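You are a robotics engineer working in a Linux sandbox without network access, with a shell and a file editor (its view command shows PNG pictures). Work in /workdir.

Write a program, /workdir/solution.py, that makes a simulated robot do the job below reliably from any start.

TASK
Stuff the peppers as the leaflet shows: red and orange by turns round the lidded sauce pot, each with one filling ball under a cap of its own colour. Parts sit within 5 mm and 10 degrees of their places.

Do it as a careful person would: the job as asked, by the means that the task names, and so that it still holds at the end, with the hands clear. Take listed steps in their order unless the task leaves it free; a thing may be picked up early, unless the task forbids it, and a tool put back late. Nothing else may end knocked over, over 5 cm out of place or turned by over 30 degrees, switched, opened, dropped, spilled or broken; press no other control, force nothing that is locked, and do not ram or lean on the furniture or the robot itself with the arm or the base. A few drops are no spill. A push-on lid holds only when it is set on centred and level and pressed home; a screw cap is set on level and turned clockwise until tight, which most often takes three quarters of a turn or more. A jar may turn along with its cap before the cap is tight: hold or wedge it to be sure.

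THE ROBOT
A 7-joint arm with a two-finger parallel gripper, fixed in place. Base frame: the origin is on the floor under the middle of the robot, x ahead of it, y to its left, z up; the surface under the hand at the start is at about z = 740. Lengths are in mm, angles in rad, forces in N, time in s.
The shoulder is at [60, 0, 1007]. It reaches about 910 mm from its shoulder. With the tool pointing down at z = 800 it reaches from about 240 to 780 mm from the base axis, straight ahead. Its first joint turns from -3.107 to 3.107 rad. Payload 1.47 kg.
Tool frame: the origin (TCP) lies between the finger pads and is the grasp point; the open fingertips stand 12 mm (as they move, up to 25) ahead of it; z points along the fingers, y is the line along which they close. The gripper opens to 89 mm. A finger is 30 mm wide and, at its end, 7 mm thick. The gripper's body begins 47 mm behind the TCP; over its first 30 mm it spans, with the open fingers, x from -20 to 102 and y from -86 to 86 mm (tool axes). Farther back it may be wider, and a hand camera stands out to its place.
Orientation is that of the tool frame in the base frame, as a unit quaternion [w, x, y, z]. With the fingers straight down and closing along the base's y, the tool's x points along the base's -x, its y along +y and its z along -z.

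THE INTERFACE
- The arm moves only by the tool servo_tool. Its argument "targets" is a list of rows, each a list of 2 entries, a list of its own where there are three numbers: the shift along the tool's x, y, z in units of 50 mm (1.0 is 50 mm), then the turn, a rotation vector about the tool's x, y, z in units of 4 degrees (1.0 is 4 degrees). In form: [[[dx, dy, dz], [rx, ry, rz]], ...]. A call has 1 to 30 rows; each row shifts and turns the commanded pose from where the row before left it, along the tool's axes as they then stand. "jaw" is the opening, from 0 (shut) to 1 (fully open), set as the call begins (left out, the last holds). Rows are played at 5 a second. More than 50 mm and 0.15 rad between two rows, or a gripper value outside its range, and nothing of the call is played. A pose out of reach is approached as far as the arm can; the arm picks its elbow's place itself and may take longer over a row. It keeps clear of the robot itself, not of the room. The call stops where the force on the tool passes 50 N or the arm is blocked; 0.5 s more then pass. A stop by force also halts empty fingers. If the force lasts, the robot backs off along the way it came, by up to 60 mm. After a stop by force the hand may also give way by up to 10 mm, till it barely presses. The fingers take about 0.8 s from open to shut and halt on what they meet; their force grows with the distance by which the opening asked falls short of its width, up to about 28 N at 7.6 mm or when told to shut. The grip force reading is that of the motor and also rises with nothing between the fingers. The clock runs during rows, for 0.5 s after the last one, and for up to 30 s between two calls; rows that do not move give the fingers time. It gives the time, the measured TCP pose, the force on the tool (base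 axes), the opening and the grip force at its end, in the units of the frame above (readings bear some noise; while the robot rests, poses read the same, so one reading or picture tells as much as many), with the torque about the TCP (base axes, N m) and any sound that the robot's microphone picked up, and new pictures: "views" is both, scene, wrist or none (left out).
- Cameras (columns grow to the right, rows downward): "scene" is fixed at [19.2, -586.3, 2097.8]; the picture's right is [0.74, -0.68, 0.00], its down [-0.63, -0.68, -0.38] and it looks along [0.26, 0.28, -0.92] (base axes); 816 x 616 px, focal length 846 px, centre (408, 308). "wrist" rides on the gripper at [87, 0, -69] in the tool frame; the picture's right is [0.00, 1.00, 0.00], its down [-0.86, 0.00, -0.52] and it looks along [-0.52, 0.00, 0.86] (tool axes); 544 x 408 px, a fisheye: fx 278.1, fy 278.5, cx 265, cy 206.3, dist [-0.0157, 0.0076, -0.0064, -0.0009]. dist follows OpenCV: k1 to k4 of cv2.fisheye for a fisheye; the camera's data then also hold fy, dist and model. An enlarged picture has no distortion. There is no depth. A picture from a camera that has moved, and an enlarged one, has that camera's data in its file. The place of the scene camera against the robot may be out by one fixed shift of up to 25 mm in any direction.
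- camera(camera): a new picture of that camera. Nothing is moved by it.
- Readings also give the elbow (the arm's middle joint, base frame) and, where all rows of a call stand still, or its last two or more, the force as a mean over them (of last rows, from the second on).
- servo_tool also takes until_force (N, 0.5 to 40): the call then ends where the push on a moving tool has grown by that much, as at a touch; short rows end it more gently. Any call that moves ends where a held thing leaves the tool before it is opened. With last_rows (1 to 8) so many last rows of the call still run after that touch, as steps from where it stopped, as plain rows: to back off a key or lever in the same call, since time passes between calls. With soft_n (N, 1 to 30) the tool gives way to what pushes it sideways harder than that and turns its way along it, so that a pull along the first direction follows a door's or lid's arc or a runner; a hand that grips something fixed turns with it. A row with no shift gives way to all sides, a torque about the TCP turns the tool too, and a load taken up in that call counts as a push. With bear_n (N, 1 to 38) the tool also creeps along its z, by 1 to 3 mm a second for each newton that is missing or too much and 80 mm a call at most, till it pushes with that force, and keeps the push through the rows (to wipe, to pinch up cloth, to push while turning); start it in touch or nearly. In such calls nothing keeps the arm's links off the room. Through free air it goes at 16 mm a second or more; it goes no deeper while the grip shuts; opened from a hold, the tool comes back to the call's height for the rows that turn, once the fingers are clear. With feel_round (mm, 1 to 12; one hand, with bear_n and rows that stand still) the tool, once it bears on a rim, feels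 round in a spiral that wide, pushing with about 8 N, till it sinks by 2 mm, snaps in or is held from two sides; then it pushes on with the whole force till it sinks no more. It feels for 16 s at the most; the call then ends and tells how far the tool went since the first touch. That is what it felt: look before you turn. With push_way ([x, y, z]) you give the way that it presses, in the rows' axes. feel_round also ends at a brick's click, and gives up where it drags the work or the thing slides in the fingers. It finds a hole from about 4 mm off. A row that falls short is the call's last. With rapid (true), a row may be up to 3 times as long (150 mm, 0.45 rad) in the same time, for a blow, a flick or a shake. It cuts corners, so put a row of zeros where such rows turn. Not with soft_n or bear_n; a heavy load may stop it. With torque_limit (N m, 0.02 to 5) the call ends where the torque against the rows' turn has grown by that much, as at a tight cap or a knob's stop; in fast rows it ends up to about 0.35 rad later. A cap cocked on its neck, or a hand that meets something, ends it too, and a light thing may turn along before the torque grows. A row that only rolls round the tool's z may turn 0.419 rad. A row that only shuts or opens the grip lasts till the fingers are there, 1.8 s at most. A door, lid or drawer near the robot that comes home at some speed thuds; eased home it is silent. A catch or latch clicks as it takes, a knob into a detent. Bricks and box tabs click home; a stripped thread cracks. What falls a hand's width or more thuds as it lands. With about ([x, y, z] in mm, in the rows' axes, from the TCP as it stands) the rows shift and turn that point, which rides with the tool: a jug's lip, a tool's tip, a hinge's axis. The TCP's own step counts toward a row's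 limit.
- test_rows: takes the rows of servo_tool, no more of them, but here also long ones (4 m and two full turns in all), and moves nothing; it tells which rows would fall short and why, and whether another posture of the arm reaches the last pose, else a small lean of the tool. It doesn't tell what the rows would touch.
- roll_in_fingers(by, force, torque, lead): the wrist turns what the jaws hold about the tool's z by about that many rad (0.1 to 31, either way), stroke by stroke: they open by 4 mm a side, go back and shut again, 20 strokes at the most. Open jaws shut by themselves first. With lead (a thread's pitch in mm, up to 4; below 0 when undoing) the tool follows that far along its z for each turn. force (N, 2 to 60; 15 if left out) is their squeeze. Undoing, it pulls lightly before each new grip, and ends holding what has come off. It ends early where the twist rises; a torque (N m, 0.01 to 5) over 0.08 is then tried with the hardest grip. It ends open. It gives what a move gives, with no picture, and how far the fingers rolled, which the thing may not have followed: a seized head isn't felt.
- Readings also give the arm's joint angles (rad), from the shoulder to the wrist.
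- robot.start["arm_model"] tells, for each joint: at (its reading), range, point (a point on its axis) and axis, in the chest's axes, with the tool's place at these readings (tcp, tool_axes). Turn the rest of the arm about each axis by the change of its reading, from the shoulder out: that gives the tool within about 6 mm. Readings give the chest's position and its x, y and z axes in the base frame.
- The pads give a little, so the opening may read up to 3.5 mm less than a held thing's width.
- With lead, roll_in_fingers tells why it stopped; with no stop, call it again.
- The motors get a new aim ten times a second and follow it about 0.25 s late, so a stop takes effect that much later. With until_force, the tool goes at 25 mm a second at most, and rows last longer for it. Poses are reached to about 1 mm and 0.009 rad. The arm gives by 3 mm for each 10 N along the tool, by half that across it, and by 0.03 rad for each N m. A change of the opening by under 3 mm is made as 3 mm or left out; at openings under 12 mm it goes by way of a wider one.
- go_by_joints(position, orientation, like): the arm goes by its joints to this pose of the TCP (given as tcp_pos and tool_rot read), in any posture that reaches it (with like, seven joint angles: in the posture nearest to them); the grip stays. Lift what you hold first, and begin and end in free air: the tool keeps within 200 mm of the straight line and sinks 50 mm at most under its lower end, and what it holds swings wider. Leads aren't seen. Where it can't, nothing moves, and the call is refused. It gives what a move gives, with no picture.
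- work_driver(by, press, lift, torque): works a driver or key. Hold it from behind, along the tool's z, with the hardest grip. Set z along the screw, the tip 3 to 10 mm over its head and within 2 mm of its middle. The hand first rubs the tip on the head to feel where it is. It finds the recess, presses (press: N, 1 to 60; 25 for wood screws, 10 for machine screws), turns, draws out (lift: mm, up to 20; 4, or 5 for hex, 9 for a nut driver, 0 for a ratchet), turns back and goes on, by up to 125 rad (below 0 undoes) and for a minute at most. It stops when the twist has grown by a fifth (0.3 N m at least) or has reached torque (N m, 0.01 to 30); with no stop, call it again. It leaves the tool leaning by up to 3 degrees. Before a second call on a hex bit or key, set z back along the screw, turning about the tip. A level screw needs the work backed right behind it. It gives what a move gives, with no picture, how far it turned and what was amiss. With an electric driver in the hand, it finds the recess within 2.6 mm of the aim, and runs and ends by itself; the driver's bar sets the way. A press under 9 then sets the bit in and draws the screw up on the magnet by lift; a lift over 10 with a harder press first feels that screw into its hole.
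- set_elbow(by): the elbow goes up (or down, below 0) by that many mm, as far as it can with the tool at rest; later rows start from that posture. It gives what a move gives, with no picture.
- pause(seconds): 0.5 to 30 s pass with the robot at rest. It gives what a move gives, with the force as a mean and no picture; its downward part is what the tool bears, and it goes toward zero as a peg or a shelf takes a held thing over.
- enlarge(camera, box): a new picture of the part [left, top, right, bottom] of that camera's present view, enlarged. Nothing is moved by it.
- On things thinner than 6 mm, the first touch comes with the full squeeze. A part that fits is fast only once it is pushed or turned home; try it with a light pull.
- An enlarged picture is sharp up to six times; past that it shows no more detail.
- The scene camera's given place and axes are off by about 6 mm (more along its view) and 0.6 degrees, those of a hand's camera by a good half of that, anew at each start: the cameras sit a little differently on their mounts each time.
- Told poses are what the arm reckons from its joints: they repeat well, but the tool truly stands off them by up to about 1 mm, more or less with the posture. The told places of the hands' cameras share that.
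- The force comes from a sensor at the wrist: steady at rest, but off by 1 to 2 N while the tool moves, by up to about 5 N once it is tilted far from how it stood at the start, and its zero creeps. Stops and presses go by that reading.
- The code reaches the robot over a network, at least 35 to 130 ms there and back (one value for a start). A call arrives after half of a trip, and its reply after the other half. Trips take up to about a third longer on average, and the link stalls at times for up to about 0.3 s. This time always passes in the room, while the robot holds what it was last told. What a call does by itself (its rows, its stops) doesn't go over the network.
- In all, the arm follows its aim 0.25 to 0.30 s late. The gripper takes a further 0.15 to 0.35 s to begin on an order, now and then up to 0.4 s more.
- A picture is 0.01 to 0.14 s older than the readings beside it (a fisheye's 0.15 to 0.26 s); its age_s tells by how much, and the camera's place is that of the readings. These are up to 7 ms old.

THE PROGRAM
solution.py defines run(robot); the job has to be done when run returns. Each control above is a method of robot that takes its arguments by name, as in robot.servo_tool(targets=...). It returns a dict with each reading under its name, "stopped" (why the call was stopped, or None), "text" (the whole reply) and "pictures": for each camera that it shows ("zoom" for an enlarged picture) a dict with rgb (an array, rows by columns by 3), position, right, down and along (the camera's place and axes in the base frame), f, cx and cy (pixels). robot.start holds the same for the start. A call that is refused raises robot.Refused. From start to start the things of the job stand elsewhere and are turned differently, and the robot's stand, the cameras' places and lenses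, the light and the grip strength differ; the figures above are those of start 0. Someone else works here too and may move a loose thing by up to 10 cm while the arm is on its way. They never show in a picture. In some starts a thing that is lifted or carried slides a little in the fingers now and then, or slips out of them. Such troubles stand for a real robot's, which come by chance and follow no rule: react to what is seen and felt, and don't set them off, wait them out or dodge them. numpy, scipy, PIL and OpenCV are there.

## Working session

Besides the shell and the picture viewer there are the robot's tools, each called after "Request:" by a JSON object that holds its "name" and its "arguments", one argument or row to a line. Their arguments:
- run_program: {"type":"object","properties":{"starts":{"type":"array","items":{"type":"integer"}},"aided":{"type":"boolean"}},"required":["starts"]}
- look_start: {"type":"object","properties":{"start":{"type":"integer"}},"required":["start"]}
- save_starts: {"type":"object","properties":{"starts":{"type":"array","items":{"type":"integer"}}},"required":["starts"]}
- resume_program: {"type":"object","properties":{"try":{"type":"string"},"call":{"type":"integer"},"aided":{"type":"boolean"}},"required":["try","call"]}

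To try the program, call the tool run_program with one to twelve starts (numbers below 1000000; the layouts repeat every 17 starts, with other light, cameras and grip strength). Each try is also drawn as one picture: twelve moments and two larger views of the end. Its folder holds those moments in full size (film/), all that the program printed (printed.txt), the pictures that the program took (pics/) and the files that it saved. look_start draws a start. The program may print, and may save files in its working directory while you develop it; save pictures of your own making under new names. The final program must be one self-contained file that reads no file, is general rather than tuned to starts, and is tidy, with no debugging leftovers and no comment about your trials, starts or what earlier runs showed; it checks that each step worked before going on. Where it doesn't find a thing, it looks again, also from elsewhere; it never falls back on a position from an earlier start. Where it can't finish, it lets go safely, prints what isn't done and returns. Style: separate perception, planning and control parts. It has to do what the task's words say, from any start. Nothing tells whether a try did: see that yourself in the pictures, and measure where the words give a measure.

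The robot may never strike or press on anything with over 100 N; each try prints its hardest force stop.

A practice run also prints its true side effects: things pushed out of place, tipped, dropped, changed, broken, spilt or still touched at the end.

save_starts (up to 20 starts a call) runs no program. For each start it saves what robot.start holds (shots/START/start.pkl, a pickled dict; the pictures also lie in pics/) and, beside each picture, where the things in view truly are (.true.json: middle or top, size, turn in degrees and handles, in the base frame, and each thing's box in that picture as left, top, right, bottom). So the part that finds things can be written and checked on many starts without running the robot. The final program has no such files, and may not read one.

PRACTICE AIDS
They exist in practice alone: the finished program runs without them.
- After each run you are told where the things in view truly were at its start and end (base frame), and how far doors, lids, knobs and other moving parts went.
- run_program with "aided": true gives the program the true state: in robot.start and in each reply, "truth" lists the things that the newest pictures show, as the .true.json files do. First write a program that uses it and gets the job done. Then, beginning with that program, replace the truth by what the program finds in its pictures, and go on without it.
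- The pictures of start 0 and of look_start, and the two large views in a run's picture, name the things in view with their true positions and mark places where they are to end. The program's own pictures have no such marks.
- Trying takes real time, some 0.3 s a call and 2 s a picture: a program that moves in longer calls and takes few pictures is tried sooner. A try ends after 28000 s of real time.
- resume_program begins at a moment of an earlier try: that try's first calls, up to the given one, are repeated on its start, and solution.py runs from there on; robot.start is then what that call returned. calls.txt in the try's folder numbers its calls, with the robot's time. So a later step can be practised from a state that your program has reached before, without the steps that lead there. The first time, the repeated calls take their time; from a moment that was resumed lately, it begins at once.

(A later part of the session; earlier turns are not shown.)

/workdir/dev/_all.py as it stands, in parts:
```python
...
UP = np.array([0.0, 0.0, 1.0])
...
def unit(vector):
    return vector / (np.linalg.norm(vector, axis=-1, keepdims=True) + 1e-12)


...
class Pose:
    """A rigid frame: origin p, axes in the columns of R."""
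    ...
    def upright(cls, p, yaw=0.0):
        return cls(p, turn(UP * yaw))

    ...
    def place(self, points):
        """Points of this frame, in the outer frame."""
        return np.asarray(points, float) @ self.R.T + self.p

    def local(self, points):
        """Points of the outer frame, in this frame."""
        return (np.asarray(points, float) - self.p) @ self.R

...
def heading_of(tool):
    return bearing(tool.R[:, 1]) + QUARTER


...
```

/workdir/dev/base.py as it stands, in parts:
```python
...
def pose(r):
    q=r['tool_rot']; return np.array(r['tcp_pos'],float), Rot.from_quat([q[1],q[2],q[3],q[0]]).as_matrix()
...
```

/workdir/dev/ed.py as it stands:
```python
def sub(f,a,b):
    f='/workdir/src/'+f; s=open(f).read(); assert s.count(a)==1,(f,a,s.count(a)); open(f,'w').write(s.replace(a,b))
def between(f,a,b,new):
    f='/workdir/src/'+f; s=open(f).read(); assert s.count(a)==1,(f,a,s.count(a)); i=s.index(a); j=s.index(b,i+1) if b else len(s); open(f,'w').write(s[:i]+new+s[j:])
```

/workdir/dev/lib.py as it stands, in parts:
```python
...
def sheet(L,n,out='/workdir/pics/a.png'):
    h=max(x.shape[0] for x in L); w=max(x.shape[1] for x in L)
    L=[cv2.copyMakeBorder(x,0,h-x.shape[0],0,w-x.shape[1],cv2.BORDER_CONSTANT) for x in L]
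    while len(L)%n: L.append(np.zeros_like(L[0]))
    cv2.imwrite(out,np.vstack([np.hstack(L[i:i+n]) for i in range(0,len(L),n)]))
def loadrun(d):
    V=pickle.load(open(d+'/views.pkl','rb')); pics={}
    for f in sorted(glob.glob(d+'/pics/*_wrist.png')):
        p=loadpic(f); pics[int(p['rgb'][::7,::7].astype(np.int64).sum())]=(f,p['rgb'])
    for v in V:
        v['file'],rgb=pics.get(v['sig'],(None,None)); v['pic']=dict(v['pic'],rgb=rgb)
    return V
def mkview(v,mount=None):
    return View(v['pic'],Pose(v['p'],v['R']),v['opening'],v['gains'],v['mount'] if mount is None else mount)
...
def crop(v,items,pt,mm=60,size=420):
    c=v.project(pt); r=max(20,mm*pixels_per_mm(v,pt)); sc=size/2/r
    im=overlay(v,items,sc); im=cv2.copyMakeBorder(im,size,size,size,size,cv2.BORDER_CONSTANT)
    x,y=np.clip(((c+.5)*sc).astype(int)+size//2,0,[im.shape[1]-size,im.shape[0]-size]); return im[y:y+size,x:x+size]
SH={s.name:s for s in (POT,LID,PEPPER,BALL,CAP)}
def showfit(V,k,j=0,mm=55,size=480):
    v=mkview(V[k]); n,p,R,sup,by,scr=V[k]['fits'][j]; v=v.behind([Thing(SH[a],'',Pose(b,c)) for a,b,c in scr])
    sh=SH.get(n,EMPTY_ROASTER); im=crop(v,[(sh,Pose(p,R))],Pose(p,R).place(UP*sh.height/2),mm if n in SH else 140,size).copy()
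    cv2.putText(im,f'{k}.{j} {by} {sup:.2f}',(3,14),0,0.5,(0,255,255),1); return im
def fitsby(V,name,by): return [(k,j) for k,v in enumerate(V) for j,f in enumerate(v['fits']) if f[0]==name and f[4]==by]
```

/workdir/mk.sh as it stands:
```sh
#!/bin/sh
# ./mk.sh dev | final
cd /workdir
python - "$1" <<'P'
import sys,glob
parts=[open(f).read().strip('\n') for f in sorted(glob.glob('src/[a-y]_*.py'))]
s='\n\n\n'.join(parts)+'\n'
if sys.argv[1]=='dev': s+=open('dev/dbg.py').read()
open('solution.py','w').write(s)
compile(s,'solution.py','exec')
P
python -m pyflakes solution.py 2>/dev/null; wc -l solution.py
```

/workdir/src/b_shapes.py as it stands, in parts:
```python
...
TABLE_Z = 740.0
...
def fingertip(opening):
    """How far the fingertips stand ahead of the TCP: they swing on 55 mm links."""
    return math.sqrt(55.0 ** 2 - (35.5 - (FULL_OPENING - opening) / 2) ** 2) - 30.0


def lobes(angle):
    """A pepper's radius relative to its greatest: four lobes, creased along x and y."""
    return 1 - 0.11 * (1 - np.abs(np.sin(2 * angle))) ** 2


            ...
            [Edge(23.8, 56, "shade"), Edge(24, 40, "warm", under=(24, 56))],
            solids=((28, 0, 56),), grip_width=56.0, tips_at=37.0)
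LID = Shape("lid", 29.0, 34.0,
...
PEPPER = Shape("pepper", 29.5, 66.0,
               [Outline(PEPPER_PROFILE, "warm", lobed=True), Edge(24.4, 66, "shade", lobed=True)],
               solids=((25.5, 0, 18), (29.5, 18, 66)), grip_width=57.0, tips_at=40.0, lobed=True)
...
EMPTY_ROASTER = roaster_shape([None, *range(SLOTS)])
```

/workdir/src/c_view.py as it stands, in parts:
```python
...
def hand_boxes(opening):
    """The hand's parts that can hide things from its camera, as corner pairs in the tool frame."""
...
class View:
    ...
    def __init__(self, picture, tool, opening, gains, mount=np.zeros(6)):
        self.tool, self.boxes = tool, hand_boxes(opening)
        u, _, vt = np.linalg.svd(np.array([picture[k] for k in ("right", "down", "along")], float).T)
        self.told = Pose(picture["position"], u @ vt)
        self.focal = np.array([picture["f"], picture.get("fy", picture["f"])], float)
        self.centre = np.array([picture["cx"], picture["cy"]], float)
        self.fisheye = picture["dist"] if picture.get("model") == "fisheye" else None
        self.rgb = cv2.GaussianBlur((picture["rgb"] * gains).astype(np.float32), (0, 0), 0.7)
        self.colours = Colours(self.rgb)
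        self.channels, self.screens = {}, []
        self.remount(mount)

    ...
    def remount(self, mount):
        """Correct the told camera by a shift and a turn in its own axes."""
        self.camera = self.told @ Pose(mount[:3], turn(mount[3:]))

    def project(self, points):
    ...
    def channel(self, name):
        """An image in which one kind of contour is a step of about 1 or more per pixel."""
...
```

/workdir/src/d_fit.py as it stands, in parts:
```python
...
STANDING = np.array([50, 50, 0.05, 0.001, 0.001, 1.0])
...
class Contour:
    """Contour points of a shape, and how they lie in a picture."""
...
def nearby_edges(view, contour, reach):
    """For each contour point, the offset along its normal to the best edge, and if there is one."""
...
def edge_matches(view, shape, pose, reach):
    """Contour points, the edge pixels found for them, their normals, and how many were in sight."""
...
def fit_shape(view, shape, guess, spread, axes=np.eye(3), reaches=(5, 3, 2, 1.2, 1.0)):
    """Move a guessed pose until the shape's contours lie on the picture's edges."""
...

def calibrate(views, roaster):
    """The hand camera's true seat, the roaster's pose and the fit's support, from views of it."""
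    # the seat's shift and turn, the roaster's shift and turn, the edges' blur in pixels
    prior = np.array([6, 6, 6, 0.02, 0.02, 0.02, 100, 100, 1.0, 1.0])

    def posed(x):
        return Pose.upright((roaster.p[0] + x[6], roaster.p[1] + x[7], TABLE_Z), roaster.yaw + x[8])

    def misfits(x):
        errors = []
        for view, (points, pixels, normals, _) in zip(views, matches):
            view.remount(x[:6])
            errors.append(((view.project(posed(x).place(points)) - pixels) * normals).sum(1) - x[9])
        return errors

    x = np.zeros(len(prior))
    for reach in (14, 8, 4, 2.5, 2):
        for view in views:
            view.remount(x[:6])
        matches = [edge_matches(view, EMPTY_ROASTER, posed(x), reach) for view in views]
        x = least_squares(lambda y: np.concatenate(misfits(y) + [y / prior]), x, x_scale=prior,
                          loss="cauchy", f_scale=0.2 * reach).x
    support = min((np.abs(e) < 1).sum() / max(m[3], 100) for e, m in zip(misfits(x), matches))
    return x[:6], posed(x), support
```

View /workdir/pics/a.png

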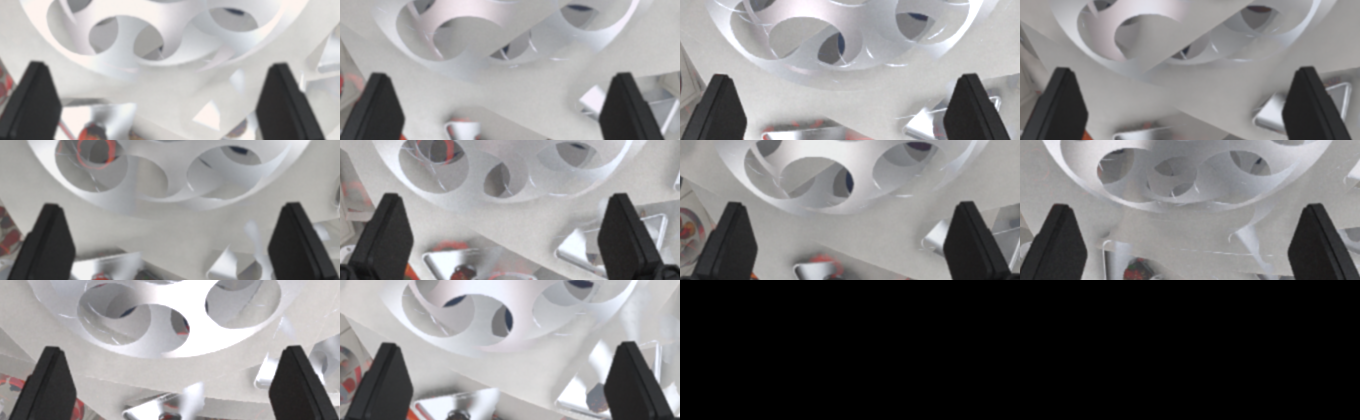

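```bash
cd /workdir && cat > /tmp/e5.py <<'E'
exec(open('/workdir/dev/ed.py').read())
sub('b_shapes.py','''def lobes(angle):''','''def fingertip_edges(opening):
    """Rows of points on the fingertips' outlines in the tool frame, clockwise as the camera sees them."""
    inner, tip = opening / 2 + 0.2, fingertip(opening) - 1.3
    ends = [((15, inner + 7, tip - 1), (15, inner + 7, tip - 9)),
            ((15, inner + 2.5, tip), (15, inner + 6, tip)),
            ((-9, inner, tip), (11, inner, tip))]
    return [np.linspace(a, b, 8) for a, b in ends] + [np.linspace(b, a, 8) * [1, -1, 1] for a, b in ends]


def lobes(angle):''')
sub('c_view.py','''        self.tool, self.boxes = tool, hand_boxes(opening)
''','''        self.tool, self.opening, self.boxes = tool, opening, hand_boxes(opening)
''')
between('d_fit.py','def calibrate(',None,'''def finger_matches(views, reach):
    """As edge_matches, for the fingertips: in the brightest of several views they alone stay dark."""
    view = copy.copy(views[0])
    view.channels = {"hole": np.min([v.channel("hole") for v in views], 0)}
    matches = []
    for points in fingertip_edges(view.opening):
        pixels = view.project(view.tool.place(points))
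        normals = np.tile(unit(pixels[-1] - pixels[0])[::-1] * [1, -1], (len(points), 1))
        offsets, seen = nearby_edges(view, Contour("hole", points, pixels, normals), reach)
        matches.append((points[seen], (pixels + normals * offsets[:, None])[seen], normals[seen]))
    return [np.vstack(column) for column in zip(*matches)]


def calibrate(views, roaster):
    """The hand camera's true seat, the roaster's pose and the fit's support, from views of it."""
    # the seat's shift and turn, the roaster's shift and turn, the edges' blur in pixels
    prior = np.array([6, 6, 6, 0.02, 0.02, 0.02, 100, 100, 1.0, 1.0])

    def posed(x):
        return Pose.upright((roaster.p[0] + x[6], roaster.p[1] + x[7], TABLE_Z), roaster.yaw + x[8])

    def misfit(x, view, pose, match):
        points, pixels, normals = match[:3]
        view.remount(x[:6])
        return ((view.project(pose.place(points)) - pixels) * normals).sum(1) - x[9]

    def misfits(x):
        errors = [misfit(x, view, posed(x), match) for view, match in zip(views, matches)]
        if fingers:
            errors += [misfit(x, views[0], views[0].tool, fingers)] * FINGER_WEIGHT
        return np.concatenate(errors + [x / prior])

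    x = np.zeros(len(prior))
    for reach, finger_reach in ((14, 0), (8, 0), (4, 0), (4, 8), (3, 4), (2, 2)):
        for view in views:
            view.remount(x[:6])
        matches = [edge_matches(view, EMPTY_ROASTER, posed(x), reach) for view in views]
        fingers = finger_reach and finger_matches(views, finger_reach)
        x = least_squares(misfits, x, x_scale=prior, loss="cauchy", f_scale=0.2 * max(reach, finger_reach)).x
    support = min((np.abs(misfit(x, view, posed(x), match)) < 1.5).sum() / max(match[3], 100)
                  for view, match in zip(views, matches))
    return x[:6], posed(x), support


FINGER_WEIGHT = 10
''')
E
python /tmp/e5.py; cat > /tmp/t24.py <<'E'
exec(open('/workdir/dev/lib.py').read())
import collections
key={'pepper':'hollow','cap':'cap','filling ball':'ball','sauce pot':'pot','lid':'lid','roaster':'roaster'}
runs=sorted(glob.glob('runs/013_start*'))+['runs/012_start0','runs/012_start14']; VV=[loadrun(r) for r in runs]
for FINGER_WEIGHT in (0,3,20):
  S=collections.defaultdict(list); print('weight',FINGER_WEIGHT)
  for run,V in zip(runs,VV):
    ks=[k for k in range(2,8) if 'find_and_measure_roaster' in V[k]['by']]; f=V[1]['fits'][0]
    views=[mkview(V[k]) for k in ks]; m,ro,sup=calibrate(views,Pose(f[1],f[2]))
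    fm=finger_matches(views,6); fe=((views[0].project(views[0].tool.place(fm[0]))-fm[1])*fm[2]).sum(1)
    T=[t for t in V[2]['truth'] if 'roaster' in t['name']][0]
    print('  ',run[9:],m[:3].round(1),np.degrees(m[3:]).round(2),f'sup {sup:.2f} fingers {fe.mean():.2f} {fe.std():.2f}',(ro.p-T['centre'])[:2].round(1))
    for k,vv in enumerate(V):
      for j,(n,p,R,sup,by,scr) in enumerate(vv['fits']):
        if by not in('fit_on_floor','check_placed') or p[2]<742 or sup<.4 or (by=='check_placed' and j): continue
        v=mkview(vv,m); f=fit_shape(v,SH[n],Pose(p,R),STANDING); mid=f.pose.place(UP*SH[n].height/2)
        T=[t for t in vv['truth'] or [] if key[n] in t['name'] and 'centre' in t and np.linalg.norm(mid-t['centre'])<8]
        S[n,by].append([*(Pose.upright((0,0,0),heading_of(v.tool)).local(mid-T[0]['centre'])[:2] if T else (np.nan,np.nan)),f.support])
  for k in sorted(S): a=np.array(S[k]); print(f'  {k[0][:7]:7} {k[1]:14} mean {np.nanmean(a,0)} sd {np.nanstd(a,0)} minsup {a[:,2].min():.2f}')
E
python /tmp/t24.py 2>&1 | grep -v -i -E "warn|nanvar|nanmean"
```

```text
weight 0
Traceback (most recent call last):
  File "/tmp/t24.py", line 8, in <module>
    ks=[k for k in range(2,8) if 'find_and_measure_roaster' in V[k]['by']]; f=V[1]['fits'][0]
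                                                                              ~~~~~~~~~~~~^^^
IndexError: list index out of range
```

```bash
cd /workdir && sed -i "s/range(2,8) if/range(1,8) if/; s/f=V\[1\]\['fits'\]\[0\]/f=V[0]['fits'][0]/" /tmp/t24.py; python /tmp/t24.py 2>&1 | grep -v -i -E "warn|nanvar|nanmean"
```

```text
weight 0
   start1 [ 1.9 -0.1  3.8] [-0.57  0.52 -0.27] sup 0.96 fingers -0.40 1.28 [0.7 0. ]
   start2 [ 1.2 -3.6  6. ] [-0.52  0.33  0.14] sup 0.98 fingers 0.07 1.66 [ 0.7 -0.7]
   start3 [-1.3 -4.5  6.9] [-0.45  0.68 -0.34] sup 0.95 fingers -1.85 2.10 [1.8 1.1]
   start4 [-0.3 -0.9  4.5] [0.03 0.36 0.18] sup 0.97 fingers 1.01 1.21 [-0.4  0.6]
   start5 [-3.4  0.3  2.7] [-0.48  0.28 -0.21] sup 0.98 fingers -0.05 0.85 [ 1.  -1.9]
   start6 [-0.4  4.4 -3.9] [-0.05  0.19 -0.13] sup 0.99 fingers 1.71 1.31 [0.5 0.6]
   start7 [-3.7 -1.  -1.4] [-0.07  0.42  0.11] sup 0.97 fingers -1.31 3.03 [0.1 2.1]
   start8 [-1.7  0.6  9. ] [-0.62  0.42 -0.08] sup 0.96 fingers -0.26 1.33 [ 0.8 -0.7]
   start0 [-2.4 -0.1  3.5] [ 0.12 -0.33  0.37] sup 0.98 fingers 1.50 2.25 [ 0.7 -0.5]
   start14 [-1.9 -0.5  2.3] [-0.53  0.38 -0.13] sup 0.99 fingers -0.35 1.33 [-0.3 -0.4]
  cap     check_placed   mean [ 0.77 -0.11  0.67] sd [1.11 1.12 0.08] minsup 0.47
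  cap     fit_on_floor   mean [ 0.8  -0.55  0.81] sd [0.9  1.01 0.08] minsup 0.61
  filling fit_on_floor   mean [0.22 0.18 0.96] sd [1.07 1.02 0.04] minsup 0.83
  lid     check_placed   mean [ nan  nan 0.84] sd [ nan  nan 0.04] minsup 0.77
  lid     fit_on_floor   mean [ nan  nan 0.88] sd [ nan  nan 0.07] minsup 0.79
  pepper  check_placed   mean [-0.08 -0.1   0.79] sd [1.02 1.02 0.11] minsup 0.15
  pepper  fit_on_floor   mean [ 0.67 -0.4   0.74] sd [1.02 0.88 0.04] minsup 0.62
  sauce p check_placed   mean [ nan  nan 0.99] sd [ nan  nan 0.01] minsup 0.97
  sauce p fit_on_floor   mean [nan nan 0.9] sd [ nan  nan 0.11] minsup 0.70
weight 3
   start1 [2.5 0.7 3.9] [-0.39  0.45 -0.41] sup 0.95 fingers 0.25 0.51 [ 0.7 -0. ]
   start2 [ 0.5 -3.7  5.9] [-0.55  0.43  0.43] sup 0.97 fingers -0.05 0.81 [ 0.7 -0.7]
   start3 [-1.1 -3.2  6.7] [-0.18  0.54  0.09] sup 0.94 fingers -0.53 2.30 [1.7 1. ]
   start4 [-0.6 -1.5  4.4] [-0.11  0.37  0.43] sup 0.98 fingers 0.46 0.65 [-0.5  0.7]
   start5 [-3.1  0.6  3. ] [-0.38  0.14  0.02] sup 0.98 fingers 0.17 0.50 [ 1.  -1.8]
   start6 [-0.5  3.1 -4. ] [-0.34  0.15  0.17] sup 0.99 fingers 0.68 0.56 [0.5 0.6]
   start7 [-3.6 -0.2 -1.4] [ 0.09  0.6  -0.83] sup 0.97 fingers -0.90 1.51 [0.1 2. ]
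   start8 [-1.3  0.7  9.1] [-0.6   0.35 -0.19] sup 0.96 fingers -0.25 0.77 [ 0.8 -0.7]
   start0 [-2.1 -1.2  3.4] [-0.14 -0.22 -0.43] sup 0.99 fingers 0.40 0.79 [ 0.6 -0.6]
   start14 [-2.2 -0.4  1.9] [-0.51  0.39  0.2 ] sup 0.98 fingers -0.09 0.52 [-0.4 -0.4]
  cap     check_placed   mean [ 0.71 -0.16  0.67] sd [0.94 1.18 0.08] minsup 0.49
  cap     fit_on_floor   mean [ 0.77 -0.62  0.82] sd [0.86 1.03 0.08] minsup 0.60
  filling fit_on_floor   mean [0.21 0.15 0.95] sd [0.83 0.8  0.05] minsup 0.82
  lid     check_placed   mean [ nan  nan 0.84] sd [ nan  nan 0.05] minsup 0.77
  lid     fit_on_floor   mean [ nan  nan 0.88] sd [ nan  nan 0.07] minsup 0.78
  pepper  check_placed   mean [-0.08 -0.1   0.79] sd [0.98 1.07 0.11] minsup 0.14
  pepper  fit_on_floor   mean [ 0.64 -0.41  0.73] sd [0.98 1.03 0.05] minsup 0.60
  sauce p check_placed   mean [ nan  nan 0.99] sd [ nan  nan 0.01] minsup 0.97
  sauce p fit_on_floor   mean [ nan  nan 0.89] sd [ nan  nan 0.11] minsup 0.69
weight 20
   start1 [3.1 0.9 4. ] [-0.35  0.29 -0.34] sup 0.96 fingers 0.35 0.23 [ 0.7 -0. ]
   start2 [-0.7 -3.6  5.5] [-0.54  0.76 -0.01] sup 0.87 fingers 0.22 0.36 [ 0.7 -0.7]
   start3 [ 1.  -2.3  8.1] [0.02 0.07 0.11] sup 0.63 fingers -0.22 0.25 [1.4 1.1]
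   start4 [-1.4 -2.   4.4] [-0.22  0.62  0.09] sup 0.98 fingers 0.08 0.27 [-0.4  0.7]
   start5 [-2.8  0.9  3.4] [-0.3   0.09  0.07] sup 0.95 fingers 0.22 0.25 [ 1.  -1.8]
   start6 [-0.7  2.3 -3.9] [-0.49  0.23  0.04] sup 0.99 fingers 0.07 0.24 [0.6 0.6]
   start7 [-0.6  0.7 -1.4] [ 0.28 -0.19 -0.05] sup 0.89 fingers -0.14 0.17 [0.1 2. ]
   start8 [-0.6  0.8  9.3] [-0.54  0.18 -0.11] sup 0.97 fingers -0.16 0.37 [ 0.8 -0.7]
   start0 [-1.1 -1.9  3.4] [-0.28 -0.54  0.02] sup 0.98 fingers -0.09 0.25 [ 0.6 -0.6]
   start14 [-2.6 -0.4  1.6] [-0.54  0.48  0.12] sup 0.98 fingers -0.05 0.27 [-0.4 -0.4]
  cap     check_placed   mean [ 0.66 -0.35  0.69] sd [0.84 1.08 0.08] minsup 0.47
  cap     fit_on_floor   mean [ 0.7  -0.82  0.81] sd [0.87 1.06 0.07] minsup 0.59
  filling fit_on_floor   mean [ 0.16 -0.01  0.95] sd [0.72 0.67 0.09] minsup 0.43
  lid     check_placed   mean [ nan  nan 0.83] sd [ nan  nan 0.04] minsup 0.75
  lid     fit_on_floor   mean [ nan  nan 0.87] sd [ nan  nan 0.07] minsup 0.73
  pepper  check_placed   mean [-0.13 -0.23  0.78] sd [0.93 1.01 0.11] minsup 0.15
  pepper  fit_on_floor   mean [ 0.65 -0.6   0.73] sd [1.02 1.24 0.05] minsup 0.61
  sauce p check_placed   mean [nan nan  1.] sd [ nan  nan 0.01] minsup 0.98
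  sauce p fit_on_floor   mean [nan nan 0.9] sd [nan nan 0.1] minsup 0.70
```

```bash
cd /workdir && cat > /tmp/e6.py <<'E'
exec(open('/workdir/dev/ed.py').read())
between('b_shapes.py','def fingertip_edges(','def lobes(angle):','')
sub('c_view.py','''        self.tool, self.opening, self.boxes = tool, opening, hand_boxes(opening)
''','''        self.tool, self.boxes = tool, hand_boxes(opening)
''')
old=open('/workdir/solution.py').read(); i=old.index('def calibrate('); j=old.index('\n\n\n# ====',i)
between('d_fit.py','def finger_matches(',None,old[i:j]+'\n')
sub('b_shapes.py','grip_width=56.0, tips_at=37.0)','grip_width=56.0, tips_at=37.0, roughness=1.0)')
E
python /tmp/e6.py; cat > /tmp/t25.py <<'E'
exec(open('/workdir/dev/lib.py').read())
for run in sorted(glob.glob('runs/013_start*')):
    V=loadrun(run)
    for k,j in fitsby(V,'pepper','check_placed'):
        n,p,R,sup,by,scr=V[k]['fits'][j]; f=fit_shape(mkview(V[k]),PEPPER,Pose(p,R),STANDING)
        if f.support<.6: print(run,k,sup,f.support,f.pose.p-p,np.degrees(f.pose.yaw-Pose(p,R).yaw)); sheet([showfit(V,k,j),crop(mkview(V[k]),[(PEPPER,f.pose)],p+UP*33,55,480)],2)
E
python /tmp/t25.py; ./mk.sh dev
```

```text
runs/013_start6 37 0.7986111111111112 0.1388888888888889 [-0.95 -0.18  0.  ] -14.924510511826256
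1463 solution.py
```

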